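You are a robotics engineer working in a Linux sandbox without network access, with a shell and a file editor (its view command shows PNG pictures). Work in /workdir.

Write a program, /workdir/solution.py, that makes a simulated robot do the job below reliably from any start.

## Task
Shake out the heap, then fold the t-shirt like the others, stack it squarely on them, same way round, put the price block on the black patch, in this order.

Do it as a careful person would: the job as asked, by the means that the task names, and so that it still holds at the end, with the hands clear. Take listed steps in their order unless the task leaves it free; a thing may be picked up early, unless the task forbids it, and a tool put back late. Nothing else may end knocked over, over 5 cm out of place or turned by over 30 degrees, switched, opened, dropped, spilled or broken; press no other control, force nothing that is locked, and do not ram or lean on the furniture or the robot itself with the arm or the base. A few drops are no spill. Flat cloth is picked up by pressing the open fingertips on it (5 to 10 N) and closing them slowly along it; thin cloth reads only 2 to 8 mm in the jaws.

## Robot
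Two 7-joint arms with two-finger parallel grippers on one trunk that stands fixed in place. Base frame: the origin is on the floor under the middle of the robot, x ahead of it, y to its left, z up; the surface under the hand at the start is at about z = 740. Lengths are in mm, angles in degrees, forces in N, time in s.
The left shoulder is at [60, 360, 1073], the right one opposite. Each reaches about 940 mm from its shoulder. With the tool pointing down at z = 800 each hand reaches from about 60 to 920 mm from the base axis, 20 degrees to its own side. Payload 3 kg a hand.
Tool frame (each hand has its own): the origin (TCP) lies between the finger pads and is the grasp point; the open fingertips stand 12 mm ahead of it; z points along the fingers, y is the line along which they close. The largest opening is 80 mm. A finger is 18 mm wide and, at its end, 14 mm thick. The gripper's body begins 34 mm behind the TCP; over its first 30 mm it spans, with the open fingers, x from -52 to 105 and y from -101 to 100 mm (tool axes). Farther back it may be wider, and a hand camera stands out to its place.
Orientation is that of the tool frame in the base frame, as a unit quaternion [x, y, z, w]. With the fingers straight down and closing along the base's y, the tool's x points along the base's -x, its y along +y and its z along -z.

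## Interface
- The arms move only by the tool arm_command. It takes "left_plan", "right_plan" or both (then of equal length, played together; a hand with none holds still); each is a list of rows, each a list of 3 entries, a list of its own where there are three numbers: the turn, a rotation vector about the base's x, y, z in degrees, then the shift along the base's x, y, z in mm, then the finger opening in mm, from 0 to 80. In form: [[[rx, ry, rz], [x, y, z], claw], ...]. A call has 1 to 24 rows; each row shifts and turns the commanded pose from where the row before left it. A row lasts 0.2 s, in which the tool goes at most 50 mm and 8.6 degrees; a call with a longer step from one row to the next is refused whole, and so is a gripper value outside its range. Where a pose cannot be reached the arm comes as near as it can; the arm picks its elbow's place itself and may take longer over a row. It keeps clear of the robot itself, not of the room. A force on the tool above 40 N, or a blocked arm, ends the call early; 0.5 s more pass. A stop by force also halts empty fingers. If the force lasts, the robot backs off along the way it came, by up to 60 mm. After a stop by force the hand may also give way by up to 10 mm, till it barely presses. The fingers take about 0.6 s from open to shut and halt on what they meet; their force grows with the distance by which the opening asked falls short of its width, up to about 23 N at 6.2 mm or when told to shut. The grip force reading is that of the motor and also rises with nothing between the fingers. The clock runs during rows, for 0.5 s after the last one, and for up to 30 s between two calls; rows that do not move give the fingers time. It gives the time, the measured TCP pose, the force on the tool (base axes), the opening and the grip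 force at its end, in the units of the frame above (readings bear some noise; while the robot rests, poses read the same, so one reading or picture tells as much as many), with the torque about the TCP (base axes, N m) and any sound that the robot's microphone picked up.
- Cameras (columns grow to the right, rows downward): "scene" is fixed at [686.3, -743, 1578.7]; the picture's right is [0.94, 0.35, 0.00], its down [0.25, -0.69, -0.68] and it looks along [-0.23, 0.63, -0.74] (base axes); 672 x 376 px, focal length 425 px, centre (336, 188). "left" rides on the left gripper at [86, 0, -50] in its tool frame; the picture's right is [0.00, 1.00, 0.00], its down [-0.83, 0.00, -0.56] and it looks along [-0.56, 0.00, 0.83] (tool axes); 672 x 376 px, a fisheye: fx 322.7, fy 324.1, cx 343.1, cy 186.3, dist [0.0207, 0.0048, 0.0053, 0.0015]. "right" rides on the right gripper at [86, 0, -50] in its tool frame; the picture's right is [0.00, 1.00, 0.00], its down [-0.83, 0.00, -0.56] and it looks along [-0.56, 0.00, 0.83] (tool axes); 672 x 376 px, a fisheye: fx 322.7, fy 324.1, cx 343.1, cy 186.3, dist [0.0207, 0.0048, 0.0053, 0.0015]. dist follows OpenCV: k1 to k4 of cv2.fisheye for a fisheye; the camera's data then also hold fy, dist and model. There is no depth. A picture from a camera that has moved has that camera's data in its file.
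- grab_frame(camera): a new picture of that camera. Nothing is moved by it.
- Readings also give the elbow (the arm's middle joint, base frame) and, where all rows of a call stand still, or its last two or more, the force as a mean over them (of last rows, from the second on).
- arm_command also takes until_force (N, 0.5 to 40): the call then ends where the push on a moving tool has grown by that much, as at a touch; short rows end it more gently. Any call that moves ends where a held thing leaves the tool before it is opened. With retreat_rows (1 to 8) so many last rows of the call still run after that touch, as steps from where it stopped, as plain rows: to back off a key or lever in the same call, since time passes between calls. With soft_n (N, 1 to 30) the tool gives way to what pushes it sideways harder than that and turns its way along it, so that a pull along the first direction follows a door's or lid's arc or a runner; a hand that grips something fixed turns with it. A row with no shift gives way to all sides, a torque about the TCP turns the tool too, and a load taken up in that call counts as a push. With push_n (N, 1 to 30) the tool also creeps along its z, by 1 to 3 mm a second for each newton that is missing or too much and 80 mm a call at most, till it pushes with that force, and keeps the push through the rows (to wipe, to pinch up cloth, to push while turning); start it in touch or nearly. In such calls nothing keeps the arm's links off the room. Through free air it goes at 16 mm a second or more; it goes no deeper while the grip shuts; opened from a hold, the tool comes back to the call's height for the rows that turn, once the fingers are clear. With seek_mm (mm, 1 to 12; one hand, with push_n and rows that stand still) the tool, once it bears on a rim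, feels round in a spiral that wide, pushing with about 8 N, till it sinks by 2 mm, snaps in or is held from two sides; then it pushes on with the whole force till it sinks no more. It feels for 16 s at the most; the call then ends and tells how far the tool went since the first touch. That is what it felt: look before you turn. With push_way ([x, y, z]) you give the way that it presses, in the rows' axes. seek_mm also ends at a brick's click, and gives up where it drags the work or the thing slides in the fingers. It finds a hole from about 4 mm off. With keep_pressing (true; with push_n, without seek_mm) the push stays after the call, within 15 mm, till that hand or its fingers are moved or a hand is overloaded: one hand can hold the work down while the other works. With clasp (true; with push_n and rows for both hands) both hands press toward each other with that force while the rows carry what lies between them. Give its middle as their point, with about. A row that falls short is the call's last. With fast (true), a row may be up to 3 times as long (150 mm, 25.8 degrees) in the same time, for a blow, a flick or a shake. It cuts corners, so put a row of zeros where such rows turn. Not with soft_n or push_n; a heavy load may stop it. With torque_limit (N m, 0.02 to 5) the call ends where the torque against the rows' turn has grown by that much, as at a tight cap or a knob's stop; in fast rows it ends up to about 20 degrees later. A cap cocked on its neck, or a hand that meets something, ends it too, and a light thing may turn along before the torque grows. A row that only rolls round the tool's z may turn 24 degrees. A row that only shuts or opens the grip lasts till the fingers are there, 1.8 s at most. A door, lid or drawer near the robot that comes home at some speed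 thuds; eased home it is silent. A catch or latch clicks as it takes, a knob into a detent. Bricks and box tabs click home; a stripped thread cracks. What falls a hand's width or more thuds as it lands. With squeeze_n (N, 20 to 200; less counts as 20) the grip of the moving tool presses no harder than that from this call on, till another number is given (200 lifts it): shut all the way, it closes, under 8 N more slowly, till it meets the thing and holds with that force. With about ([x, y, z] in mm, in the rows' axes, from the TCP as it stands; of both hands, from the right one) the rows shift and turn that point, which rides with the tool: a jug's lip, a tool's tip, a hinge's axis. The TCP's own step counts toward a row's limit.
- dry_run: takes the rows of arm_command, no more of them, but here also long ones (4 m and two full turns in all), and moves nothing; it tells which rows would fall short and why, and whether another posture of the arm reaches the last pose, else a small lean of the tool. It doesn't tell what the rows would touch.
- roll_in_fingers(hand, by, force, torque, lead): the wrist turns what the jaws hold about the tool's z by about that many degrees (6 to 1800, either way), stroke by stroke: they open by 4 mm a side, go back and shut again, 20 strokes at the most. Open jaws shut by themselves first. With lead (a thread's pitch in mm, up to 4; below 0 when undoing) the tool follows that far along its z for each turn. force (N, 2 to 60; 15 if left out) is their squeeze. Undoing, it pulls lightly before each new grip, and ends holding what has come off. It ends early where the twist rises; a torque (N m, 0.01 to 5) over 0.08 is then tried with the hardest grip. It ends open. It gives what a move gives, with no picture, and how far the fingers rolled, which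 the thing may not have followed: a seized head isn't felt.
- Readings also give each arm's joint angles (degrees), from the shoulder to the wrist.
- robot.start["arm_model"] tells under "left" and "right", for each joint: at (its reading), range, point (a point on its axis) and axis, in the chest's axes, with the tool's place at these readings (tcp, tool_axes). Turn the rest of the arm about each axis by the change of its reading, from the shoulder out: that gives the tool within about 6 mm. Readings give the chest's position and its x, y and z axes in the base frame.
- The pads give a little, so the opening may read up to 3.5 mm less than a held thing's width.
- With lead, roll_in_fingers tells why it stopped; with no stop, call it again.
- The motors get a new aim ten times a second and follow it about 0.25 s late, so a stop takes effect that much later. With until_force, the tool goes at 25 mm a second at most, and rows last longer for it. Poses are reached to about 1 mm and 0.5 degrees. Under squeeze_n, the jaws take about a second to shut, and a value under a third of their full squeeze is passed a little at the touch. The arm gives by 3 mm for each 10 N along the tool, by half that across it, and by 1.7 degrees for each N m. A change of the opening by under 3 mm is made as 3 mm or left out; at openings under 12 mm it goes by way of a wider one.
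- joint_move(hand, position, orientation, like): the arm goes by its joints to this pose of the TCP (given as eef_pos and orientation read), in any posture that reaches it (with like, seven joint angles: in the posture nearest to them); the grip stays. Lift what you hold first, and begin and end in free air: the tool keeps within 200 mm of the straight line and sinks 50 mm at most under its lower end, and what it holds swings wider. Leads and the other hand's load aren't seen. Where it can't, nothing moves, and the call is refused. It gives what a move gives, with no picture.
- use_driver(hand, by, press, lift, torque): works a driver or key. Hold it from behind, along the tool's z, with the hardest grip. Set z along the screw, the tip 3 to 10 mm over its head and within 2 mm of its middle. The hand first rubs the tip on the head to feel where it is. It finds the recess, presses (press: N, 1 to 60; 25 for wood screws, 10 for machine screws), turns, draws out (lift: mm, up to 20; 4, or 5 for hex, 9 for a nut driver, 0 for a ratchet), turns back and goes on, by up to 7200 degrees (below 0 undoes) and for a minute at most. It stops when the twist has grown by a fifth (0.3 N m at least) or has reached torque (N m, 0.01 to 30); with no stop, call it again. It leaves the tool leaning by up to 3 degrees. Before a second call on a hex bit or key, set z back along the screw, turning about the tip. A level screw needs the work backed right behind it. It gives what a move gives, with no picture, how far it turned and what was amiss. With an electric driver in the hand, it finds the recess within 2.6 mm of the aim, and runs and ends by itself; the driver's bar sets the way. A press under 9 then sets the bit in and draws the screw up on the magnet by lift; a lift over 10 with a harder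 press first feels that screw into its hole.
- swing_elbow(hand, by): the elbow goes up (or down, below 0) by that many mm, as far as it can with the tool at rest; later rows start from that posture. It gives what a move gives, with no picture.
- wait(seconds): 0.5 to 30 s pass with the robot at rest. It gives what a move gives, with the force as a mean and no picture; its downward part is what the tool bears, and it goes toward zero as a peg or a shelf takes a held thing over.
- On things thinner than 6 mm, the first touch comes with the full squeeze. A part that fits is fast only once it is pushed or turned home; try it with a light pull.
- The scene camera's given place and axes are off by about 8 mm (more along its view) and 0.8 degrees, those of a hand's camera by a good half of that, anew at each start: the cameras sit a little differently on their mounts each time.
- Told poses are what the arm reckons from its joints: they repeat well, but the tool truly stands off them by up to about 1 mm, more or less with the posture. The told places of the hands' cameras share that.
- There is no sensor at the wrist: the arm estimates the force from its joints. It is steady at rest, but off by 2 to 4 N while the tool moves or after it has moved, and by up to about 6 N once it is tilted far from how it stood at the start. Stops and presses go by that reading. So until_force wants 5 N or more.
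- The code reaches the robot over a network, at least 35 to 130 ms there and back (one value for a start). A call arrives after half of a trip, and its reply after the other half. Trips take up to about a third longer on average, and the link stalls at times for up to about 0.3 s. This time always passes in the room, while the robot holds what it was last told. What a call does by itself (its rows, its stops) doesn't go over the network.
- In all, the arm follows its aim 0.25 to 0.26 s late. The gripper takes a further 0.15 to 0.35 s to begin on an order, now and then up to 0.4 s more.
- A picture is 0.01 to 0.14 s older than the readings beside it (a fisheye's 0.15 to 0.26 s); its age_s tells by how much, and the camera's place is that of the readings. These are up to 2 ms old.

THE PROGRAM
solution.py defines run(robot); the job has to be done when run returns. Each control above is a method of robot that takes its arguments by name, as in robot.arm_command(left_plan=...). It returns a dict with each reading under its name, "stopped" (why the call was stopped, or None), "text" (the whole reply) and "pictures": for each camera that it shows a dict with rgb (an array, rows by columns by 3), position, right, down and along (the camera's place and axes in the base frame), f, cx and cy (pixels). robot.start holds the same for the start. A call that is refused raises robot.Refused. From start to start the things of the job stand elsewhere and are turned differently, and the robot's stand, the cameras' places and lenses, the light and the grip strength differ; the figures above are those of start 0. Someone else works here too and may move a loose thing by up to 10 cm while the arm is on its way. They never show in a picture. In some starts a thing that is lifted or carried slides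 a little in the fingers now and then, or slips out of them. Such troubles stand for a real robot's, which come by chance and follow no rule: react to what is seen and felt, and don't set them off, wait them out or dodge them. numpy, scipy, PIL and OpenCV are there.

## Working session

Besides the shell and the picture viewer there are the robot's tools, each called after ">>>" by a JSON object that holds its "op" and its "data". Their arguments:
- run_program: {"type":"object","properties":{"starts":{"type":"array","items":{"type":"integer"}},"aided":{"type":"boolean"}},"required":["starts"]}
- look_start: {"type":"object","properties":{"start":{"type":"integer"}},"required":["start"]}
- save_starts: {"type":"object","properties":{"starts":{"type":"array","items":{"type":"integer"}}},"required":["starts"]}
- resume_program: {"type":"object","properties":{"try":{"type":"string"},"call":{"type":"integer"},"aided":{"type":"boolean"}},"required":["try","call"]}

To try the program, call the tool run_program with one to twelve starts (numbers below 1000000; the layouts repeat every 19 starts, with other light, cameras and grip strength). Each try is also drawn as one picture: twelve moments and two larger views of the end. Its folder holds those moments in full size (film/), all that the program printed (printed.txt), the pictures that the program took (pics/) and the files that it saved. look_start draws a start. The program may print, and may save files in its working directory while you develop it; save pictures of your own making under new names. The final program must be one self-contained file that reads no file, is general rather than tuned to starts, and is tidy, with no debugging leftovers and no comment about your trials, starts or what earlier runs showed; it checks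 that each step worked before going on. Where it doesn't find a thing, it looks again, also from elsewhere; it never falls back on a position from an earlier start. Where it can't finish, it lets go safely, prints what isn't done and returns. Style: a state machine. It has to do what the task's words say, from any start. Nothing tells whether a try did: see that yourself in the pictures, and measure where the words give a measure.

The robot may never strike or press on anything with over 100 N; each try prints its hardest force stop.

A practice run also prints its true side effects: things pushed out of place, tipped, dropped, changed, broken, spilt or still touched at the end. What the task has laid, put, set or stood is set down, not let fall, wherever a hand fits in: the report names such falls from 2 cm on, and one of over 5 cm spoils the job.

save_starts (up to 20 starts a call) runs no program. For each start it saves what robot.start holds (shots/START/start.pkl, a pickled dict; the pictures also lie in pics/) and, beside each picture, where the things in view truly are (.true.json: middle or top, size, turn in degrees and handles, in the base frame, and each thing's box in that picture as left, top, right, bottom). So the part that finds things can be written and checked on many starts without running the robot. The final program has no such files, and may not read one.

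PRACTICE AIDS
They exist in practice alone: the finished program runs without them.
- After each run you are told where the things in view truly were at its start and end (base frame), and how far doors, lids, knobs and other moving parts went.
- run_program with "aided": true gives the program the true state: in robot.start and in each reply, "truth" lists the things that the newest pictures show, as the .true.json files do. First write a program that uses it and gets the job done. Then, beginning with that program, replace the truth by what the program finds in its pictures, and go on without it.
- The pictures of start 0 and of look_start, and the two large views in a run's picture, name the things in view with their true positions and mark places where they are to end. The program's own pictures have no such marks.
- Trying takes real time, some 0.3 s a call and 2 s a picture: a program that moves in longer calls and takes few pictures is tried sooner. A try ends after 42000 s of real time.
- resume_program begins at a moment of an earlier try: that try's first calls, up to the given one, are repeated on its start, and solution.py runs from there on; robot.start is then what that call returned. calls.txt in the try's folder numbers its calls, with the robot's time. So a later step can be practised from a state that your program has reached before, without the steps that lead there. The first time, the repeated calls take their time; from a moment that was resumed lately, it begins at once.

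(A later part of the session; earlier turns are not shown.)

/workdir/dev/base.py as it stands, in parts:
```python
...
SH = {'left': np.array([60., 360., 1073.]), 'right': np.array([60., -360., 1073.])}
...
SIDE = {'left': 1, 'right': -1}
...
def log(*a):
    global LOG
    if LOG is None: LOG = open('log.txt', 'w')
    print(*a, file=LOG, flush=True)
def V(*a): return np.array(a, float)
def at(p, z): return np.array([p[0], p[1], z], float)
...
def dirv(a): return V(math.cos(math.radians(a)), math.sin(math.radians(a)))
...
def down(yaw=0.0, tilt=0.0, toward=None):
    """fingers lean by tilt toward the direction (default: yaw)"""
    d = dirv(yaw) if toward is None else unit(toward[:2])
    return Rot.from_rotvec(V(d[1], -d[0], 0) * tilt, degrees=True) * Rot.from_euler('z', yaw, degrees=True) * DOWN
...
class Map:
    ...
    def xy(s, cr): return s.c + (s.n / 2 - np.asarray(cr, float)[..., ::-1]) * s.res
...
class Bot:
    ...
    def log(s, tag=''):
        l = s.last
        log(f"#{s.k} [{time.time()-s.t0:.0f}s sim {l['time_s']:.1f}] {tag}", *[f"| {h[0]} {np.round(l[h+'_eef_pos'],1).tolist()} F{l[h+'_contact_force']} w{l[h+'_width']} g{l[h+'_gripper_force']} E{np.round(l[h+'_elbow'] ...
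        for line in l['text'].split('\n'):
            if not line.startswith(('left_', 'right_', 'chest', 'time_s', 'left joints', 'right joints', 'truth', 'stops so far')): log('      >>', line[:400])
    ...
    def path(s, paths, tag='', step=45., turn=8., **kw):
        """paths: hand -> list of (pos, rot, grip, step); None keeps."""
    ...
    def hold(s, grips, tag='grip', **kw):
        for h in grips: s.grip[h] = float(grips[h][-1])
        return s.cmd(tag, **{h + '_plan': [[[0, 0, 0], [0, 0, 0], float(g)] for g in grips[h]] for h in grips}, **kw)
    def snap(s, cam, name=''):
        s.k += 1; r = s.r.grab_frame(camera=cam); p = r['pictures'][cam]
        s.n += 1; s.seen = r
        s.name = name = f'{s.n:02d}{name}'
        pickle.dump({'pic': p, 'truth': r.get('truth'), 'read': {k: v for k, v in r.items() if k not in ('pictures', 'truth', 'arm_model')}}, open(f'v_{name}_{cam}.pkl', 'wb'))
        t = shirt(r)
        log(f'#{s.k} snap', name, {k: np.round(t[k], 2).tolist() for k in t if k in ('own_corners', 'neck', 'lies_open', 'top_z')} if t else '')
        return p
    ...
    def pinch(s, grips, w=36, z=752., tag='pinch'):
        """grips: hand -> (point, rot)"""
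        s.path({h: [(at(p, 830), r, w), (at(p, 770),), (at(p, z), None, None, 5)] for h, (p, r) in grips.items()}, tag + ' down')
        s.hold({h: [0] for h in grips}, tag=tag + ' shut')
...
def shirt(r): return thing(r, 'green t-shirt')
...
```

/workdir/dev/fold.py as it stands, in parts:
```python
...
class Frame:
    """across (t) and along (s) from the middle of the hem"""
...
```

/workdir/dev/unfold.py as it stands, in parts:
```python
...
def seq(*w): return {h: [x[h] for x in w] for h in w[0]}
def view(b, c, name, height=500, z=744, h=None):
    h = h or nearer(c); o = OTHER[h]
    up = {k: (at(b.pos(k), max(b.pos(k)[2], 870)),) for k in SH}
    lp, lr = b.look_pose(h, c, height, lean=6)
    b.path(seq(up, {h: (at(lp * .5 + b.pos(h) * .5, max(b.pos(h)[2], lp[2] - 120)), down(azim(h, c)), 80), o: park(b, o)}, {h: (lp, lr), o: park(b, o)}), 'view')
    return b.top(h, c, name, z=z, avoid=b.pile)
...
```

```bash
cd /workdir; cat dev/fold.py; cat dev/runner.py; cat dev/e14.py; cat dev/e16.py; cat dev/e18.py; cat dev/mk.sh
```

```text
HALF = np.array([(0, 0), (142, 0), (142, 232), (178, 224), (210, 290), (128, 348), (50, 390), (28, 377), (0, 374)], float)
OUTLINE = np.vstack([HALF, HALF[::-1] * (-1, 1)])
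class Frame:
    """across (t) and along (s) from the middle of the hem"""
    def __init__(s, o, a): s.o = np.array(o, float); s.a = a; s.n = dirv(a); s.e = -perp(s.n)
    def xy(s, t, l=None):
        q = np.asarray(t, float) if l is None else V(t, l)
        return s.o + q[..., :1] * s.e + q[..., 1:] * s.n
    def ts(s, P): return np.stack([(P - s.o) @ s.e, (P - s.o) @ s.n], -1)
def draw(mp, P):
    im = np.zeros((mp.n, mp.n), 'u1'); cv2.fillPoly(im, [np.round(mp.px(P) * 16).astype('i4')], 1, shift=4); return im > 0
def fit(mp, m, poly=OUTLINE, start=None):
    mid = V(0, 195); c = mp.XY[m].mean(0)
    frame = lambda x: Frame(x[:2] - dirv(x[2]) * mid[1], x[2])
    def score(x):
        d = draw(mp, frame(x).xy(poly)); return (d & m).sum() / (d | m).sum()
    x = max((V(*c, a) for a in (range(0, 360, 10) if start is None else [start])), key=score); best = score(x)
    for st in (8, 4, 2, 1):
        while True:
            y = max((x + d * st for d in np.vstack([np.diag([1, 1, .4]), -np.diag([1, 1, .4])])), key=score)
            if score(y) <= best: break
            x, best = y, score(y)
    return frame(x), best
def inward(P, q): return unit(P[np.linalg.norm(P - q, axis=1) < 40].mean(0) - q)
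def turn_over(b, grips, targets, tag, z_end=766, rise=.9, z=752., w=36, out=8):
    """grips: hand -> (point, rot)"""
    b.pinch({h: (pose(h, at(p, 752), y)) for h, (p, y) in grips.items()}, tag=tag, z=z, w=w)
    paths = {}
    for h, (p, y) in grips.items():
        q = targets[h]; R = np.linalg.norm(q - p) / 2; path = []
        for f, g in ((.12, .5), (.3, .85), (.5, 1), (.7, .85), (.88, .5), (1, 0)):
            path.append((*pose(h, at(p + (q - p) * f, 755 + (z_end - 755) * f + rise * R * g), y), None, 35))
        paths[h] = path + [(None,)]
    b.path(paths, tag + ' over')
    b.path({h: [(None, None, 24), (None,), (at(targets[h] + unit(targets[h] - grips[h][0]) * out, z_end + 12),), (at(targets[h] + unit(targets[h] - grips[h][0]) * out, 840),)] for h in grips}, tag + ' off')
def edge_pinch(b, h, p, d, lean=5, w=36, near=None, press=0, tag='edge'):
    """p: TCP xy, d: inward"""
    y = jaw_yaw(h, p, d, near); r = down(y, lean, d)
    z = 752 + (w / 2 + 8) * math.sin(math.radians(lean)) - press
    b.path({h: [(at(p, 860), r, w)]}, 'to')
    b.path({h: [(at(p, z + 18),), (at(p, z), None, None, 5)]}, tag + ' down')
    b.path({h: [(at(p, z - w / 2 * math.sin(math.radians(lean)) * .5), None, 0)]}, tag + ' shut')
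    return y, r
def arc(b, h, q, z_end, rise=.85, r=None, tag='arc'):
    p, r0 = b.aim[h]; R = np.linalg.norm(q - p[:2]) / 2; w = ((r or r0) * r0.inv()).as_rotvec()
    b.path({h: [(at(p[:2] + (q - p[:2]) * f, 755 + (z_end - 755) * f + rise * R * k), Rot.from_rotvec(w * f) * r0, None, 35) for f, k in ((.12, .5), (.3, .85), (.5, 1), (.7, .85), (.88, .5), (1, 0))]}, tag)
    e = unit(q - p[:2]) * 8
    b.path({h: [(None, None, 24), (None,), (at(q + e, z_end + 12),), (at(q + e, 840),)]}, 'off')
def strip_frame(mp, m, a):
    P = mp.XY[m]; (cx, cy), (w, h), r = cv2.minAreaRect(P.astype('f4'))
    a = a + wrap(r - a, 90); F = Frame(V(cx, cy), a); T = F.ts(P)
    return Frame(F.xy(0, T[:, 1].min()), a)

def run(robot):
    import traceback
    try: main(Bot(robot))
    except Exception as e: log(traceback.format_exc()); print('FAIL', str(e)[:150])

def over(b, h, p):
    b.path(seq({k: (at(b.pos(k), max(b.pos(k)[2], 870)),) for k in SH}, {h: (at(p * .5 + b.pos(h)[:2] * .5, 950), down(azim(h, p))), OTHER[h]: park(b, OTHER[h])}), 'over')
def main(b):
    b.C, b.a, b.pile = V(530, -10), 0, V(507, -560); h0 = max(SH, key=lambda h: b.pos(h)[2]); v = dirv(b.a + 90)
    mp, m, w = b.top(h0, b.C, 'flat', avoid=b.pile)
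    F, s = fit(mp, m); log('fit', F.o, F.a, s); c = F.xy(0, 195)
    for sg in (1, -1):
        P = mp.XY[m]; T = F.ts(P)
        h = 'left' if (F.e * sg) @ v > 0 else 'right'
        q = P[np.argmax(sg * T[:, 0] + .3 * T[:, 1] - 1e3 * (T[:, 1] < 180))]; d = inward(P, q); p = q + d * 10
        t, l = F.ts(p); tg = F.xy(2 * sg * 96 - t, l); log(F.ts(p), F.ts(tg))
        over(b, h, p); edge_pinch(b, h, p, -sg * F.e, 3); arc(b, h, tg, 764, .9)
    mp, m, w = view(b, c, 'sleeves', h=h, height=450)
    for sg in (-1, 1):
        P = mp.XY[m]; T = F.ts(P)
        h = 'left' if (F.e * sg) @ v > 0 else 'right'
        q = P[np.argmax(sg * T[:, 0] - .2 * T[:, 1] - 1e3 * (T[:, 1] > 150))]; d = inward(P, q); p = q + d * 10
        tg = F.xy(sg * 50, 16); log(F.ts(p), F.ts(tg))
        over(b, h, p); edge_pinch(b, h, p, d, 3); arc(b, h, tg, 762, .75)
        mp, m, w = view(b, c, 'hem', h=h, height=450)

def main(b):
    b.C, b.a, b.pile = V(530, -10), 0, V(507, -560); h0 = max(SH, key=lambda h: b.pos(h)[2]); v = dirv(b.a + 90)
    mp, m, w = b.top(h0, b.C, 'strip', avoid=b.pile, z=748)
    F = strip_frame(mp, m, 8); P = mp.XY[m]; T = F.ts(P); L = T[:, 1].max(); log(F.o, F.a, L, np.ptp(T[:, 0]))
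    t0 = T[T[:, 1] < 60, 0].mean(); t1 = T[(T[:, 1] > L - 120) & (T[:, 1] < L - 40), 0].mean()
    g = {}
    for sg in (-1, 1):
        h = 'left' if (F.e * sg) @ v > 0 else 'right'
        t = (sg * T[T[:, 1] < 40, 0]).max() - 12; s = T[np.abs(T[:, 0] - sg * t) < 6, 1].min() + 11
        lean = -F.e * sg * 12 + F.n * 5; y = ang(v) - 90; y = y + wrap(F.a - y, 180) - 90 * SIDE[h]
        g[h] = (F.xy(sg * t, s), down(y, np.linalg.norm(lean), lean), F.xy(t1 + sg * 82, L - 45)); log(t, s)
    b.path(seq({h: (at(g[h][0] + F.n * 100 + v * SIDE[h] * 80, 950), g[h][1], 36) for h in SH}), 'to')
    b.pinch({h: (g[h][0], g[h][1]) for h in SH}, z=755)
    paths = {}
    for h, (p, r, q) in g.items():
        R = np.linalg.norm(q - p) / 2
        paths[h] = [(at(p + (q - p) * f, 755 + 17 * f + .85 * R * k), None, None, 35) for f, k in ((.12, .45), (.3, .82), (.5, 1), (.7, .85), (.88, .5), (1, 0))]
    b.path(paths, 'half')
    b.path({h: [(None, None, 24), (None,), (at(g[h][2] + F.n * 8, 790),), (at(g[h][2] + F.n * 8, 850),), (at(g[h][2] + v * SIDE[h] * 80, 900),)] for h in SH}, 'off')
    mp, m, w = view(b, F.xy(0, 280), 'packet', h='right', height=350, z=758)
    G = strip_frame(mp, m, F.a); T = G.ts(mp.XY[m]); log(G.o, G.a, np.ptp(T, axis=0), T.mean(0))
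    h = 'right'; p = G.xy(T[:, 0].mean(), 12); b.mark(p)
    y, r = edge_pinch(b, h, p, G.n, 10, 50, near=90); assert b.last[h + '_width'] > 1
    b.path({h: [(at(p + G.n * 190 * f, 755 + 190 * k), down(y), None, 35) for f, k in ((.1, .4), (.3, .7), (.6, .92), (.8, 1.1), (.7, 1.4))]}, 'lift')
    b.snap('scene', 'hang')
    Q = Frame(V(499, -553) - dirv(-7) * 100, -7); y = Q.a - 90
    b.path({h: [(V(590, -250, 1020), down(0)), (at(Q.xy(0, 205), 1030), down(y))]}, 'carry'); b.snap('scene', 'over')
    b.path({h: [(at(Q.xy(0, s), z), None, None, 25) for s, z in ((205, 985), (180, 962), (115, 912), (55, 858), (15, 815))]}, 'lay'); b.snap(h, 'laid')
    b.path({h: [(None, None, 30), (None,), (at(Q.xy(0, 5), 835),), (at(Q.xy(0, 5), 900),)]}, 'off')
    b.go(h, *b.look_pose(h, Q.xy(0, 100), 380, lean=6), 80)
    b.top(h, Q.xy(0, 100), 'pile', z=810); log(shirt(b.seen))

def board(b):
    t = thing(b.seen, 'pine display board'); a = wrap(t['yaw'] + 90, 180)
    p = thing(b.seen, 'folded green t-shirt')
    log('   board', t['centre'], a, [(x['centre'], x['yaw']) for x in things(b.seen) if x['name'].startswith(('folded', 'price'))])
    return Frame(V(*t['centre'][:2]) - dirv(a) * 165, a)
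def main(b):
    h = 'right'
    b.path({h: [(V(500, -250, 1150), down(0))], 'left': [(V(400, 420, 1050), down(0))]}); b.snap(h); B = board(b)
    for N, sgn in ((12, 1), (24, -1), (24, 1), (18, -1)):
        p = B.xy(0, 40)
        b.path({h: [(at(p, 900), down(B.a), 80), (at(p, 785),), (at(p, 767), None, None, 5)]}, 'down')
        b.cmd('press', right_plan=[[[0, 0, 0], [0, 0, 0], 80]] * 5, push_n=N)
        d = dirv(B.a) * 45 if sgn > 0 else V(0, 0); e = -B.e * 120 * sgn
        rows = ([[[0, 0, 0], [*(d / 4), 0], 80]] * 4 if sgn > 0 else []) + [[[0, 0, -2 * sgn], [*(e / 10), 0], 80]] * 10 + ([[[0, 0, 0], [*(-dirv(B.a + 20) * 45 / 4), 0], 80]] * 4 if sgn < 0 else [])
        b.cmd('drag', right_plan=rows, push_n=N); b.aim = {}
        want = b.pos(h)[:2]; y = b.yaw(h)
        b.path({h: [(at(want, 900),), b.look_pose(h, want + dirv(y) * 120, 380, yaw=y, lean=10)]}); b.snap(h); B = board(b)
        log('N', N, 'slip', (B.xy(0, 40) - want).round(), round(B.a - y, 1))
#!/bin/bash
cd /workdir; cat dev/base.py dev/kin.py dev/survey.py dev/unfold.py dev/fold.py dev/runner.py "$@" > solution.py; python3 -m py_compile solution.py
```

View /workdir/start0/pics/000_scene.png

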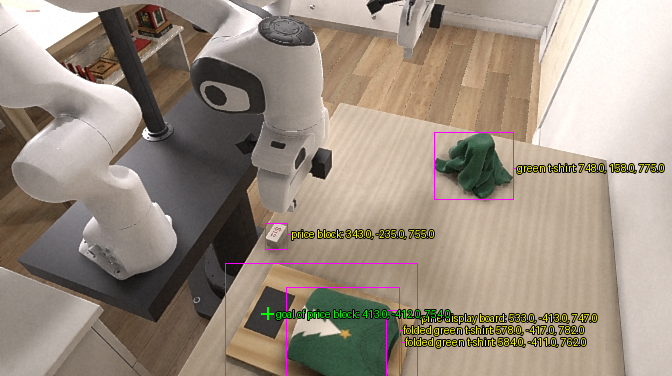

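```bash
cd /workdir; ls runs/018_start2 runs/020_start0 runs/020_start8 runs/008_start0; cat shots/8/pics/*scene*.true.json | python3 -m json.tool | head -150; cat dev/mont.py dev/zoom.py dev/geo.py
```

```text
runs/008_start0:
calls.txt
film
film.png
log.txt
pics
printed.txt
solution.py
t_05heap.png
t_06strip.png
t_07laid.png
t_08flat.png
v_01far_left.pkl
v_02far_right.pkl
v_03near_left.pkl
v_04near_right.pkl
v_05heap_left.pkl
v_06strip_right.pkl
v_07laid_left.pkl
v_08flat_left.pkl

runs/018_start2:
calls.txt
film
film.png
log.txt
pics
printed.txt
solution.py
t_01strip.png
t_02packet.png
t_06pile.png
v_01strip_left.pkl
v_02packet_right.pkl
v_03hang_scene.pkl
v_04over_scene.pkl
v_05laid_right.pkl
v_06pile_right.pkl

runs/020_start0:
calls.txt
film
film.png
log.txt
pics
printed.txt
solution.py
v_01_right.pkl
v_02_right.pkl
v_03_right.pkl

runs/020_start8:
calls.txt
film
film.png
log.txt
pics
printed.txt
solution.py
v_01_right.pkl
{
    "time_s": 0.0,
    "things": [
        {
            "name": "green t-shirt",
            "centre": [
                678.0,
                419.0,
                775.0
            ],
            "corners": [
                [
                    663.0,
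                    315.0,
                    747.0
                ],
                [
                    786.0,
                    423.0,
                    750.0
                ],
                [
                    703.0,
                    525.0,
                    742.0
                ],
                [
                    568.0,
                    455.0,
                    751.0
                ]
            ],
            "top_z": 860.0,
            "own_corners": [
                [
                    634.0,
                    330.0,
                    742.0
                ],
                [
                    701.0,
                    391.0,
                    741.0
                ],
                [
                    779.0,
                    432.0,
                    741.0
                ],
                [
                    580.0,
                    454.0,
                    741.0
                ]
            ],
            "lies_open": 0.23,
            "neck": [
                708.0,
                520.0,
                748.0
            ],
            "box": [
                414,
                116,
                475,
                163
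            ]
        },
        {
            "name": "price block",
            "centre": [
                631.0,
                -215.0,
                755.0
            ],
            "size": [
                50.0,
                30.0,
                30.0
            ],
            "yaw": -20.0,
            "tilt": 0,
            "foot_top_z": [
                740.0,
                770.0
            ],
            "box": [
                300,
                240,
                319,
                265
            ]
        },
        {
            "name": "black patch",
            "top": [
                800.0,
                -281.0,
                754.0
            ],
            "size": [
                100.0,
                70.0
            ],
            "yaw": -54.0
        },
        {
            "name": "pine display board",
            "centre": [
                897.0,
                -211.0,
                747.0
            ],
            "size": [
                220.0,
                330.0,
                14.0
            ],
            "yaw": -54.0,
            "tilt": 0,
            "foot_top_z": [
                740.0,
                754.0
            ],
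            "box": [
                318,
                269,
                491,
                376
            ]
        },
        {
            "name": "folded green t-shirt",
            "centre": [
                936.0,
                -188.0,
                782.0
            ],
            "size": [
                180.0,
                199.0,
                20.0
            ],
            "yaw": -53.0,
            "tilt": 0,
            "foot_top_z": [
                772.0,
                793.0
            ],
            "box": [
#!/usr/bin/env python3
"""mont.py out cols scale files..."""
import sys, cv2, numpy as np, os, pickle
out, cols, sc = sys.argv[1], int(sys.argv[2]), float(sys.argv[3])
ims = []
for f in sys.argv[4:]:
    im = pickle.load(open(f,'rb'))['pic']['rgb'][..., ::-1].copy() if f.endswith('.pkl') else cv2.imread(f)
    im = cv2.resize(im, None, fx=sc, fy=sc, interpolation=cv2.INTER_CUBIC if sc > 1 else cv2.INTER_AREA)
    cv2.putText(im, os.path.basename(f)[:-4], (4, 14), 0, 0.45, (0, 0, 255), 1); ims.append(im)
H = max(i.shape[0] for i in ims); W = max(i.shape[1] for i in ims)
ims = [cv2.copyMakeBorder(i, 0, H - i.shape[0], 0, W - i.shape[1], 0) for i in ims]
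while len(ims) % cols: ims.append(np.zeros_like(ims[0]))
cv2.imwrite(out, np.vstack([np.hstack(ims[i:i + cols]) for i in range(0, len(ims), cols)]))
#!/usr/bin/env python3
"""zoom.py out cols half z files... : top-down crop round the shirt (truth centre), with the pile's outline"""
import sys, pickle, os; sys.path.insert(0,'/workdir/dev')
from geo import *
out, cols, half, z = sys.argv[1], int(sys.argv[2]), int(sys.argv[3]), float(sys.argv[4]); ims=[]; N=min(400,1600//cols)
for f in sys.argv[5:]:
    d=pickle.load(open(f,'rb')); T=d['truth']; T=T['things'] if isinstance(T,dict) else T
    t=[x for x in T if x['name']=='green t-shirt'][0]; c=np.array(t['centre']); res=2*half/N
    X,Y=np.meshgrid(c[0]+half-np.arange(N)*res,c[1]+half-np.arange(N)*res,indexing='ij')
    u,v=project(d['pic'],np.dstack([X,Y,np.full(X.shape,z or c[2])]))
    im=cv2.remap(np.ascontiguousarray(d['pic']['rgb'][...,::-1]),u.astype('f4'),v.astype('f4'),cv2.INTER_CUBIC); im=np.clip(im*1.5,0,255).astype('u1')
    for p in T:
        if p['name']=='folded green t-shirt' and p['centre'][2]>772:
            a=np.radians(p['yaw']); e=np.array([np.cos(a),np.sin(a)]); n=np.array([-e[1],e[0]])
            P=np.array([p['centre'][:2]+e*90*i+n*99.5*j for i,j in ((1,1),(1,-1),(-1,-1),(-1,1))]); cv2.polylines(im,[((c[:2]+half-P)/res)[:,::-1].astype('i4')],True,(0,0,255))
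    cv2.putText(im,f.split('/')[-2][-8:]+' '+os.path.basename(f)[2:-4]+' '+str(int(t['top_z'])),(3,12),0,.42,(255,0,0),1); ims.append(im)
while len(ims)%cols: ims.append(np.zeros_like(ims[0]))
cv2.imwrite(out,np.vstack([np.hstack(ims[i:i+cols]) for i in range(0,len(ims),cols)]))
import numpy as np, cv2, pickle
def project(pic, P):
    d = np.asarray(P, float) - pic['position']
    x, y, z = d @ pic['right'], d @ pic['down'], d @ pic['along']
    if pic.get('model') == 'fisheye':
        r = np.hypot(x, y) + 1e-9; th = np.arctan2(r, z); k = pic['dist']; t2 = th * th
        td = th * (1 + t2 * (k[0] + t2 * (k[1] + t2 * (k[2] + t2 * k[3]))))
        u, v = pic['cx'] + pic['f'] * td * x / r, pic['cy'] + pic['fy'] * td * y / r
        bad = th > 1.15
    else:
        u, v = pic['cx'] + pic['f'] * x / z, pic['cy'] + pic['f'] * y / z; bad = z < 1
    return np.where(bad, -99, u), np.where(bad, -99, v)
def topdown(pic, z=740, x0=150, x1=1350, y0=-900, y1=900, res=3):
    X, Y = np.meshgrid(np.arange(x1, x0, -res), np.arange(y1, y0, -res), indexing='ij')
    u, v = project(pic, np.dstack([X, Y, np.full(X.shape, z)]))
    return cv2.remap(np.ascontiguousarray(pic['rgb'][..., ::-1]), u.astype('f4'), v.astype('f4'), cv2.INTER_LINEAR)
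def grid(im, x0=150, x1=1350, y0=-900, y1=900, res=3, step=200):
    for x in range(-2000, 2000, step):
        r = int((x1 - x) / res); cv2.line(im, (0, r), (8, r), (0, 0, 255)); cv2.putText(im, str(x), (8, r + 4), 0, .35, (0, 0, 255))
        c = int((y1 - x) / res); cv2.line(im, (c, 0), (c, 8), (0, 0, 255)); cv2.putText(im, str(x), (c - 12, 18), 0, .35, (0, 0, 255))
        for y in range(-2000, 2000, step): cv2.circle(im, (int((y1 - y) / res), r), 1, (0, 0, 255), -1)
    return im
```

```bash
cd /workdir; python3 dev/zoom.py /tmp/z.png 2 220 0 runs/018_start2/v_01strip_left.pkl runs/018_start2/v_02packet_right.pkl; cut -c1-330 runs/018_start2/log.txt | head -30; cat runs/018_start2/calls.txt | sed -n 44,58p | cut -c1-150
```

```text
#1 snap 01strip {'top_z': 768.0, 'own_corners': [[323.0, -85.0, 744.0], [300.0, 68.0, 749.0], [600.0, 4.0, 757.0], [593.0, 61.0, 750.0]], 'lies_open': 0.59, 'neck': [679.0, 41.0, 742.0]}
[301.08297162  -9.12229003] 7.594643592834473 386.7110455584077 201.02101817722857
88.51052843660737 11.000000710714703
88.5104897406212 11.528654895881857
#2 [4s sim 96.5] to | l [398.8, 172.0, 950.6] F[-0.2, -0.6, -0.4] w36.2 g0.1 E[48, 405, 1396] q[43, -21, -17, 164, 3, 25, -59] | r [422.7, -162.3, 950.1] F[-0.4, -1.0, 0.4] w36.2 g0.0 E[54, -347, 1399] q[18, -15, 10, 157, 24, 31, -90]
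   VET pinch down: arms meet in row 6 | dry: every row is in reach
#4 [19s sim 100.5] pinch down | l [300.1, 79.4, 756.5] F[-1.9, -0.2, 6.6] w36.4 g0.2 E[238, 243, 1321] q[21, 28, 33, 161, 35, -22, -67] | r [324.2, -95.0, 756.9] F[0.0, -0.9, 5.1] w36.4 g0.4 E[205, -217, 1328] q[38, 24, 16, 144, 114, -1, -160]
#5 [42s sim 101.8] pinch shut | l [300.2, 79.1, 756.2] F[-2.6, 1.6, 7.5] w4.3 g37.3 E[239, 243, 1320] q[21, 28, 33, 161, 35, -22, -67] | r [324.5, -94.7, 757.6] F[-1.4, -1.0, 7.9] w3.2 g36.4 E[204, -217, 1329] q[39, 24, 15, 144, 115, -1, -161]
#6 [113s sim 106.0] half | l [628.6, 115.2, 772.3] F[-0.8, -0.2, -0.6] w4.1 g37.6 E[307, 281, 1272] q[15, 38, 8, 117, 13, 16, -74] | r [651.2, -47.1, 773.1] F[-1.1, -0.5, -0.3] w3.2 g37.3 E[305, -229, 1245] q[28, 44, -1, 103, 24, 26, -90]
#7 [227s sim 113.1] off | l [628.9, 195.2, 899.8] F[-0.7, -0.4, 0.3] w24.1 g0.1 E[234, 326, 1347] q[7, 18, 8, 125, 15, 29, -80] | r [650.4, -127.0, 900.0] F[0.0, -0.2, 1.0] w24.1 g0.1 E[250, -279, 1326] q[25, 25, -5, 114, 22, 36, -94]
#8 [230s sim 117.3] view | l [443.9, 427.0, 1020.4] F[-1.4, 0.0, 0.0] w24.1 g0.0 E[5, 361, 1395] q[-6, -24, -4, 152, -2, 52, 2] | r [595.1, 41.0, 1008.7] F[-0.3, 0.7, 1.3] w79.7 g0.1 E[274, -170, 1232] q[47, 47, -18, 56, 11, 103, -5]
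#9 snap 02packet {'top_z': 790.0, 'own_corners': [[662.0, -34.0, 759.0], [660.0, 108.0, 762.0], [581.0, -3.0, 756.0], [580.0, 55.0, 748.0]], 'lies_open': 0.28, 'neck': [663.0, 30.0, 742.0]}
[485.5919138    9.30461783] 6.418786525726318 [192.16279323 189.60393543] [ 1.45150685 93.54390877]
#10 [233s sim 119.9] to | l [443.9, 427.0, 1020.3] F[-0.2, 0.2, 0.3] w24.1 g0.1 E[6, 361, 1395] q[-6, -24, -4, 152, -2, 52, 2] | r [497.7, 10.5, 860.5] F[-0.4, -0.5, 1.3] w49.9 g0.0 E[188, -219, 1339] q[53, 21, -12, 128, -4, 23, -50]
#11 [253s sim 121.7] edge down | l [443.9, 427.0, 1020.3] F[-0.5, 0.5, -0.2] w24.1 g0.1 E[5, 361, 1395] q[-6, -24, -4, 152, -2, 52, 2] | r [498.1, 9.8, 759.5] F[-1.0, 0.1, 4.5] w49.9 g0.3 E[227, -174, 1283] q[51, 36, -10, 125, -1, 12, -52]
#12 [282s sim 123.0] edge shut | l [443.8, 427.0, 1020.4] F[-1.4, 1.4, 0.3] w24.1 g0.0 E[6, 361, 1395] q[-6, -24, -4, 152, -2, 52, 2] | r [498.8, 10.0, 758.8] F[0.8, -0.5, 6.1] w9.7 g3.3 E[227, -173, 1282] q[52, 36, -10, 125, -1, 11, -52]
#13 [344s sim 126.1] lift | l [443.8, 426.8, 1020.4] F[-0.9, -0.6, 0.7] w24.1 g0.0 E[6, 361, 1395] q[-6, -24, -4, 152, -2, 52, 2] | r [630.3, 24.4, 1021.3] F[-0.2, -0.2, -0.3] w4.3 g37.0 E[235, -231, 1316] q[38, 27, -6, 88, 3, 65, -64]
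#14 snap 03hang {'top_z': 1033.0, 'own_corners': [[679.0, -27.0, 854.0], [673.0, 92.0, 839.0], [656.0, 0.0, 939.0], [635.0, 55.0, 925.0]], 'lies_open': 0.13, 'neck': [669.0, 21.0, 838.0]}
#15 [442s sim 131.5] carry | l [444.0, 427.2, 1020.2] F[-0.9, 0.2, -0.4] w24.1 g0.1 E[5, 361, 1395] q[-6, -24, -4, 152, -2, 52, 2] | r [601.4, -517.0, 1028.7] F[-0.2, 0.7, -0.7] w4.1 g37.0 E[171, -374, 1380] q[17, 6, -34, 118, 4, 56, 63]
#16 [459s sim 132.5] carry | l [443.9, 427.2, 1020.3] F[-0.7, -0.4, 0.4] w24.1 g0.2 E[5, 361, 1395] q[-6, -24, -4, 152, -2, 52, 2] | r [602.8, -565.5, 1029.7] F[-0.2, 0.4, 1.2] w4.1 g37.2 E[189, -373, 1373] q[19, 10, -42, 115, 8, 58, 70]
#17 snap 04over {'top_z': 1041.0, 'own_corners': [[569.0, -519.0, 856.0], [567.0, -624.0, 834.0], [593.0, -533.0, 945.0], [596.0, -591.0, 930.0]], 'lies_open': 0.12, 'neck': [582.0, -541.0, 843.0]}
#18 [540s sim 136.1] lay | l [444.0, 427.0, 1020.3] F[-0.1, 1.5, -0.6] w24.1 g0.0 E[5, 361, 1395] q[-6, -24, -4, 152, -2, 52, 2] | r [415.4, -543.0, 816.4] F[1.4, 0.7, 3.2] w4.1 g36.7 E[196, -379, 1369] q[12, 12, -34, 155, 24, 17, 53]
#19 snap 05laid {'top_z': 843.0, 'own_corners': [[546.0, -512.0, 811.0], [555.0, -657.0, 777.0], [491.0, -524.0, 798.0], [489.0, -581.0, 806.0]], 'lies_open': 0.27, 'neck': [569.0, -566.0, 799.0]}
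#20 [579s sim 137.9] off | l [444.4, 427.0, 1020.0] F[-0.4, 1.7, -0.5] w24.1 g0.0 E[6, 361, 1395] q[-6, -24, -4, 152, -2, 52, 2] | r [404.9, -541.4, 900.1] F[0.0, 0.7, 0.7] w30.2 g0.0 E[70, -418, 1394] q[14, -11, -45, 158, -15, 31, 80]
#21 [581s sim 140.5]  | l [444.0, 427.4, 1020.2] F[0.0, 0.3, -0.9] w24.1 g0.0 E[6, 361, 1395] q[-6, -24, -4, 152, -2, 52, 2] | r [514.7, -559.0, 1037.7] F[-2.0, 0.3, -0.8] w79.9 g0.1 E[197, -369, 1369] q[24, 13, -51, 110, 8, 87, -7]
#22 snap 06pile {'top_z': 842.0, 'own_corners': [[549.0, -512.0, 810.0], [555.0, -660.0, 776.0], [494.0, -525.0, 798.0], [493.0, -582.0, 805.0]], 'lies_open': 0.28, 'neck': [571.0, -567.0, 797.0]}
{'name': 'green t-shirt', 'centre': [480.0, -562.0, 807.0], 'corners': [[400.0, -642.0, 807.0], [555.0, -660.0, 776.0], [540.0, -473.0, 808.0], [434.0, -463.0, 807.0]], 'top_z': 842.0, 'own_corners': [[549.0, -512.0, 810.0], [555.0, -660.0, 776.0], [494.0, -525.0, 798.0], [493.0, -582.0, 805.0]], 'lies_open': 0.28, 'neck': [571.
44 92.5 s arm_command
45 92.6 s grab_frame
46 92.7 s grab_frame
47 96.5 s arm_command
48 96.5 s dry_run
49 100.5 s arm_command
50 101.8 s arm_command
51 106.0 s arm_command
52 113.1 s arm_command
53 117.3 s arm_command
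54 117.3 s grab_frame
55 119.9 s arm_command
56 121.7 s arm_command
57 123.0 s arm_command
58 126.1 s arm_command
```

View /tmp/z.png

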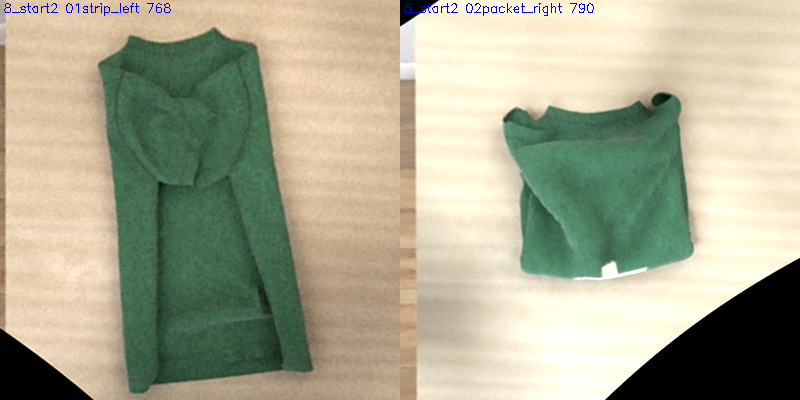

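```bash
cd /workdir; cat > dev/e19.py <<'EOF'

def main(b):
    b.C, b.a, b.pile = V(530, -10), 0, V(507, -560); v = dirv(b.a + 90)
    G = Frame(V(485.6, 9.3), 6.4); g = {}
    for sg in (-1, 1):
        h = 'left' if (G.e * sg) @ v > 0 else 'right'
        lean = -G.e * sg * 12 - G.n * 4; y = G.a - 90 * SIDE[h]
        g[h] = (G.xy(sg * 82, 168), down(y, np.linalg.norm(lean), lean))
    b.path(seq({h: (at(g[h][0] - G.n * 60 + v * SIDE[h] * 80, 950), g[h][1], 54) for h in SH}), 'to')
    b.pinch({h: (g[h][0], g[h][1]) for h in SH}, z=757, w=54); b.hold({h: [0, 0] for h in SH})
    def both(s, z, st=30): return {h: (at(g[h][0] + G.n * (s - 168), z), None, None, st) for h in SH}
    b.path(seq(*[both(168 * math.cos(t), 757 + 172 * math.sin(t)) for t in np.radians([25, 50, 75, 90])], both(0, 960), both(185, 960)), 'lift')
    b.snap('scene', 'hang'); b.snap('left', 'hang')
    b.path(seq(both(185, 930), *[both(185 - 168 * math.cos(t), 765 + 160 * math.sin(t), 25) for t in np.radians([85, 70, 50, 25, 0])]), 'lay')
    b.snap('scene', 'laid'); b.snap('left', 'laid')
    b.path({h: [(None, None, 30), (None,), (both(10, 785)[h][0],), (both(10, 850)[h][0],), (both(10, 900)[h][0] + at(v * SIDE[h] * 80, 0),)] for h in SH}, 'off')
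    mp, m, w = view(b, G.xy(0, 95), 'flipped', h='right', height=350, z=765); b.snap('scene', 'end'); log(shirt(b.seen))
EOF
dev/mk.sh dev/e19.py
```

```text
(no output)
```

>>> {"op": "resume_program", "data": {"try": "018_start2", "call": 54, "aided": true}}

```text
start 2: the program ran to its end; ended at 150 s after 14 calls; force stops 0; side effects: none; picture: runs/021_start2/film.png
truly, at the start (base frame, mm): green t-shirt middle [664.0, 80.0, 775.0], its own corners (two of the hem, then the upper outer ends) [[580.0, 27.0, 742.0], [669.0, 44.0, 741.0], [756.0, 38.0, 741.0], [599.0, 161.0, 741.0]], the middle of its top edge [743.0, 150.0, 748.0], 23% lying open; price block middle [315.0, -329.0, 755.0], turned -98.0 degrees; black patch top [337.0, -526.0, 754.0], turned -98.0 degrees; folded green t-shirt middle [499.0, -553.0, 782.0], turned -97.0 degrees; pine display board middle [455.0, -543.0, 747.0], turned -98.0 degrees; folded green t-shirt middle [504.0, -549.0, 762.0], turned -99.0 degrees
truly, at the end (base frame, mm): green t-shirt middle [569.0, 18.0, 757.0], its own corners (two of the hem, then the upper outer ends) [[460.0, -55.0, 757.0], [453.0, 82.0, 755.0], [598.0, -3.0, 757.0], [595.0, 56.0, 745.0]], the middle of its top edge [679.0, 30.0, 742.0], 33% lying open; price block middle [315.0, -329.0, 755.0], turned -98.0 degrees; black patch top [337.0, -526.0, 754.0], turned -98.0 degrees
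```

```bash
cd /workdir; cut -c1-330 runs/021_start2/log.txt; python3 dev/mont.py /tmp/z.png 2 1 runs/021_start2/v_*.pkl
```

```text
#1 [2s sim 120.3] to | l [584.1, 182.3, 948.9] F[0.3, -1.0, 0.4] w54.2 g0.0 E[191, 322, 1370] q[16, 10, 0, 125, 18, 45, -80] | r [602.2, -139.8, 950.0] F[-0.8, -0.1, 1.5] w53.8 g0.0 E[208, -290, 1355] q[32, 16, -13, 117, 21, 51, -91]
#2 [22s sim 122.6] pinch down | l [644.7, 109.0, 757.9] F[-1.9, 1.4, 4.6] w54.4 g0.4 E[321, 270, 1248] q[18, 43, 4, 106, 19, 31, -79] | r [661.7, -53.8, 758.5] F[-0.3, 1.9, 3.6] w53.8 g0.1 E[315, -218, 1219] q[31, 49, -6, 94, 28, 40, -91]
#3 [140s sim 128.2] pinch shut | l [644.7, 109.1, 759.0] F[-2.6, 0.5, 6.4] w7.0 g12.4 E[320, 270, 1249] q[18, 43, 4, 106, 19, 31, -79] | r [662.4, -54.0, 758.9] F[-0.2, -0.4, 4.3] w4.1 g36.9 E[316, -219, 1219] q[31, 49, -6, 94, 28, 40, -91]
#4 [161s sim 129.1] grip | l [644.7, 109.1, 759.0] F[-2.6, 0.4, 6.4] w7.0 g12.8 E[320, 270, 1249] q[18, 43, 4, 106, 19, 31, -79] | r [662.4, -54.0, 758.9] F[-0.5, -0.3, 4.5] w4.1 g36.9 E[316, -219, 1219] q[31, 49, -6, 94, 28, 40, -91]
#5 [250s sim 134.4] lift | l [660.2, 110.9, 959.9] F[0.3, 0.1, -1.6] w6.5 g11.2 E[251, 296, 1330] q[18, 23, 2, 104, 15, 52, -72] | r [678.6, -52.1, 959.9] F[-1.0, 0.6, -0.1] w4.1 g37.2 E[266, -246, 1299] q[33, 32, -11, 91, 22, 60, -84]
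#6 snap 01hang {'top_z': 975.0, 'own_corners': [[678.0, -35.0, 966.0], [663.0, 108.0, 959.0], [602.0, -3.0, 756.0], [598.0, 55.0, 746.0]], 'lies_open': 0.19, 'neck': [679.0, 30.0, 742.0]}
#7 snap 02hang {'top_z': 975.0, 'own_corners': [[678.0, -35.0, 966.0], [663.0, 108.0, 959.0], [602.0, -3.0, 756.0], [598.0, 55.0, 746.0]], 'lies_open': 0.19, 'neck': [679.0, 30.0, 742.0]}
#8 [306s sim 137.8] lay | l [492.7, 92.2, 765.3] F[-1.3, 0.9, -0.1] w6.5 g10.9 E[264, 267, 1311] q[21, 29, 11, 134, 27, 15, -80] | r [512.0, -71.1, 765.6] F[-1.0, -1.0, 1.7] w4.1 g37.3 E[252, -225, 1300] q[36, 31, -4, 127, 37, 24, -97]
#9 snap 03laid {'top_z': 801.0, 'own_corners': [[511.0, -54.0, 772.0], [495.0, 89.0, 764.0], [598.0, -3.0, 757.0], [595.0, 56.0, 746.0]], 'lies_open': 0.3, 'neck': [679.0, 30.0, 742.0]}
#10 snap 04laid {'top_z': 801.0, 'own_corners': [[511.0, -54.0, 772.0], [495.0, 89.0, 765.0], [598.0, -3.0, 757.0], [595.0, 56.0, 746.0]], 'lies_open': 0.3, 'neck': [679.0, 30.0, 742.0]}
#11 [410s sim 145.7] off | l [486.8, 172.1, 899.8] F[-0.8, 1.4, -0.4] w30.4 g0.0 E[153, 325, 1384] q[16, 3, 6, 144, 23, 33, -81] | r [504.8, -152.1, 900.1] F[0.7, 2.3, 1.2] w30.2 g0.0 E[168, -306, 1376] q[34, 7, -12, 138, 24, 38, -92]
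#12 [413s sim 149.7] view | l [443.6, 427.5, 1019.4] F[-1.2, -0.6, 0.5] w30.4 g0.0 E[8, 346, 1395] q[-12, -24, 2, 152, 1, 52, -1] | r [595.9, 30.6, 1008.5] F[-0.8, -1.1, 0.6] w79.9 g0.0 E[270, -175, 1242] q[46, 45, -17, 60, 10, 102, -5]
#13 snap 05flipped {'top_z': 800.0, 'own_corners': [[460.0, -55.0, 757.0], [453.0, 82.0, 755.0], [598.0, -3.0, 757.0], [595.0, 56.0, 745.0]], 'lies_open': 0.33, 'neck': [679.0, 30.0, 742.0]}
#14 snap 06end {'top_z': 800.0, 'own_corners': [[460.0, -55.0, 757.0], [453.0, 82.0, 755.0], [598.0, -3.0, 757.0], [595.0, 56.0, 745.0]], 'lies_open': 0.33, 'neck': [679.0, 30.0, 742.0]}
{'name': 'green t-shirt', 'centre': [569.0, 18.0, 757.0], 'corners': [[458.0, 107.0, 749.0], [457.0, -80.0, 758.0], [665.0, -62.0, 750.0], [650.0, 116.0, 748.0]], 'top_z': 800.0, 'own_corners': [[460.0, -55.0, 757.0], [453.0, 82.0, 755.0], [598.0, -3.0, 757.0], [595.0, 56.0, 745.0]], 'lies_open': 0.33, 'neck': [679.0, 30.0, 742.
```

View /tmp/z.png

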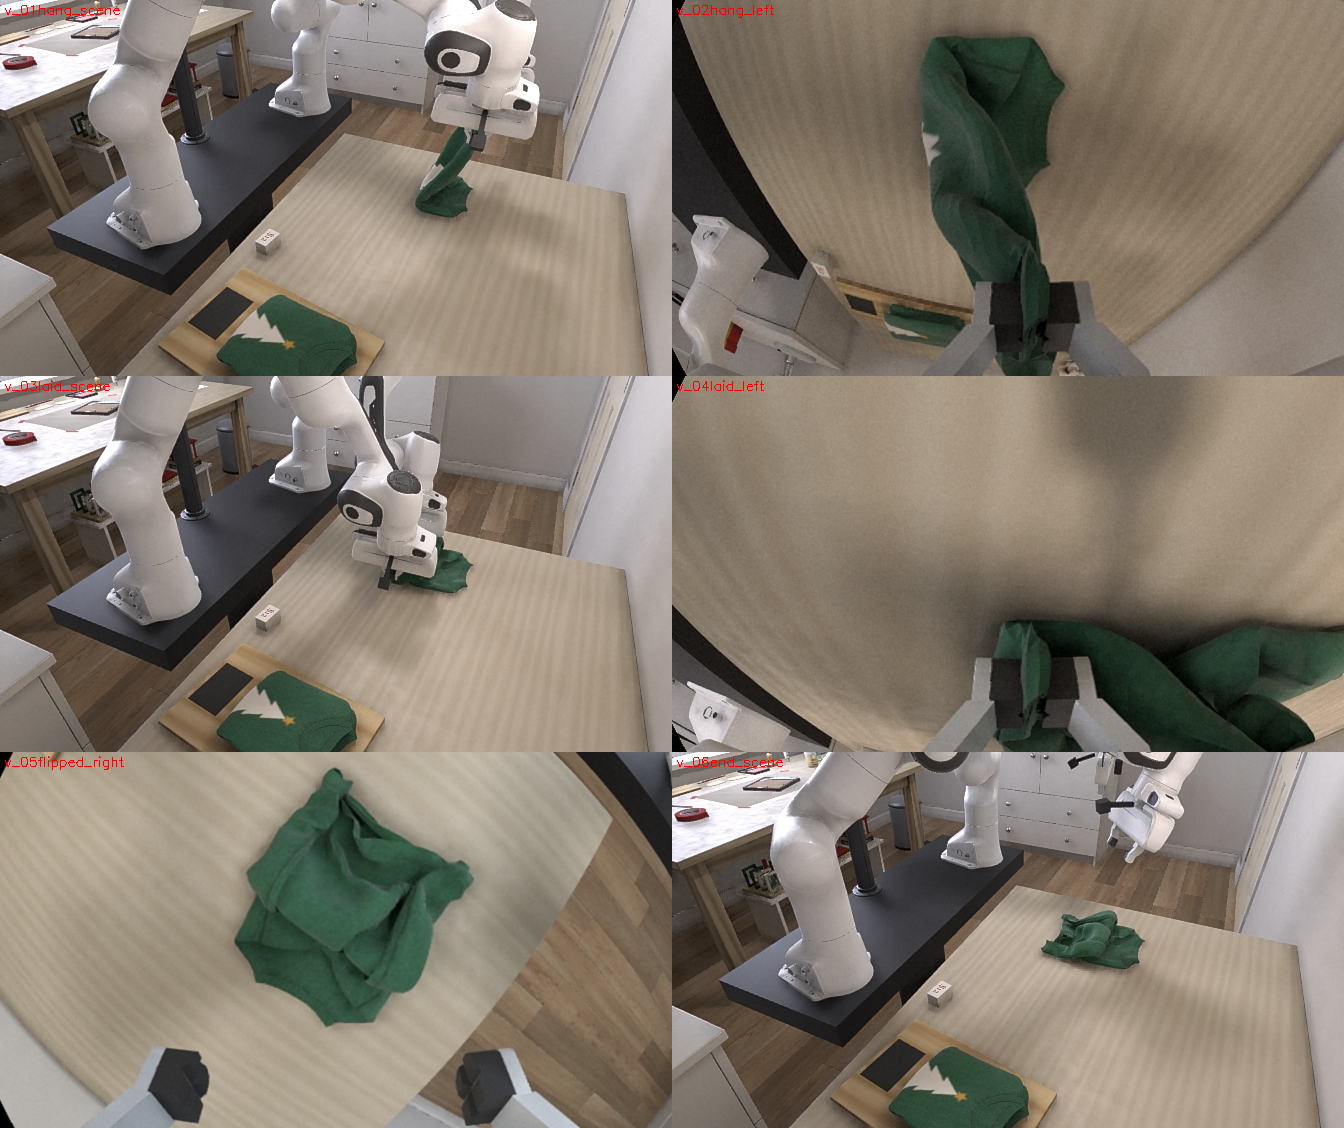

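```bash
cd /workdir
cat > dev/e19.py <<'EOF'

def main(b):
    b.C, b.a, b.pile = V(530, -10), 0, V(507, -560); v = dirv(b.a + 90)
    G = Frame(V(485.6, 9.3), 6.4); g = {}
    for sg in (-1, 1):
        h = 'left' if (G.e * sg) @ v > 0 else 'right'
        lean = -G.e * sg * 12 + G.n * 6; y = G.a - 90 * SIDE[h]
        g[h] = (G.xy(sg * 80, 12), down(y, np.linalg.norm(lean), lean))
    b.path(seq({h: (at(g[h][0] + G.n * 20 + v * SIDE[h] * 80, 950), g[h][1], 40) for h in SH}), 'to')
    b.pinch({h: (g[h][0], g[h][1]) for h in SH}, z=756, w=40); b.hold({h: [0] for h in SH})
    def both(s, z, st=30): return {h: (at(g[h][0] + G.n * (s - 12), z), None, None, st) for h in SH}
    b.path(seq(*[both(190 - 178 * math.cos(t), 757 + 182 * math.sin(t)) for t in np.radians([25, 50, 75, 90])], both(190, 975), both(0, 975)), 'lift')
    b.snap('scene', 'hang'); b.snap('left', 'hang')
    b.path(seq(both(0, 935), *[both(15 + 178 * math.cos(t), 765 + 160 * math.sin(t), 25) for t in np.radians([85, 70, 50, 25, 0])]), 'lay')
    b.snap('scene', 'laid')
    b.path({h: [(None, None, 30), (None,), (both(200, 785)[h][0],), (both(200, 850)[h][0],), (both(200, 900)[h][0] + at(v * SIDE[h] * 80, 0),)] for h in SH}, 'off')
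    mp, m, w = view(b, G.xy(0, 95), 'flipped', h='right', height=350, z=765); b.snap('scene', 'end'); log(shirt(b.seen))
EOF
dev/mk.sh dev/e19.py
```

```text
(no output)
```

>>> {"op": "resume_program", "data": {"try": "018_start2", "call": 54, "aided": true}}

```text
start 2: the program ran to its end; ended at 148 s after 13 calls; force stops 0; side effects: none; picture: runs/022_start2/film.png
truly, at the start (base frame, mm): green t-shirt middle [664.0, 80.0, 775.0], its own corners (two of the hem, then the upper outer ends) [[580.0, 27.0, 742.0], [669.0, 44.0, 741.0], [756.0, 38.0, 741.0], [599.0, 161.0, 741.0]], the middle of its top edge [743.0, 150.0, 748.0], 23% lying open; price block middle [315.0, -329.0, 755.0], turned -98.0 degrees; black patch top [337.0, -526.0, 754.0], turned -98.0 degrees; folded green t-shirt middle [499.0, -553.0, 782.0], turned -97.0 degrees; pine display board middle [455.0, -543.0, 747.0], turned -98.0 degrees; folded green t-shirt middle [504.0, -549.0, 762.0], turned -99.0 degrees
truly, at the end (base frame, mm): green t-shirt middle [656.0, 28.0, 756.0], its own corners (two of the hem, then the upper outer ends) [[626.0, -52.0, 743.0], [584.0, 99.0, 751.0], [649.0, 6.0, 745.0], [617.0, 48.0, 760.0]], the middle of its top edge [549.0, 0.0, 742.0], 28% lying open; price block middle [315.0, -329.0, 755.0], turned -98.0 degrees; black patch top [337.0, -526.0, 754.0], turned -98.0 degrees
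```

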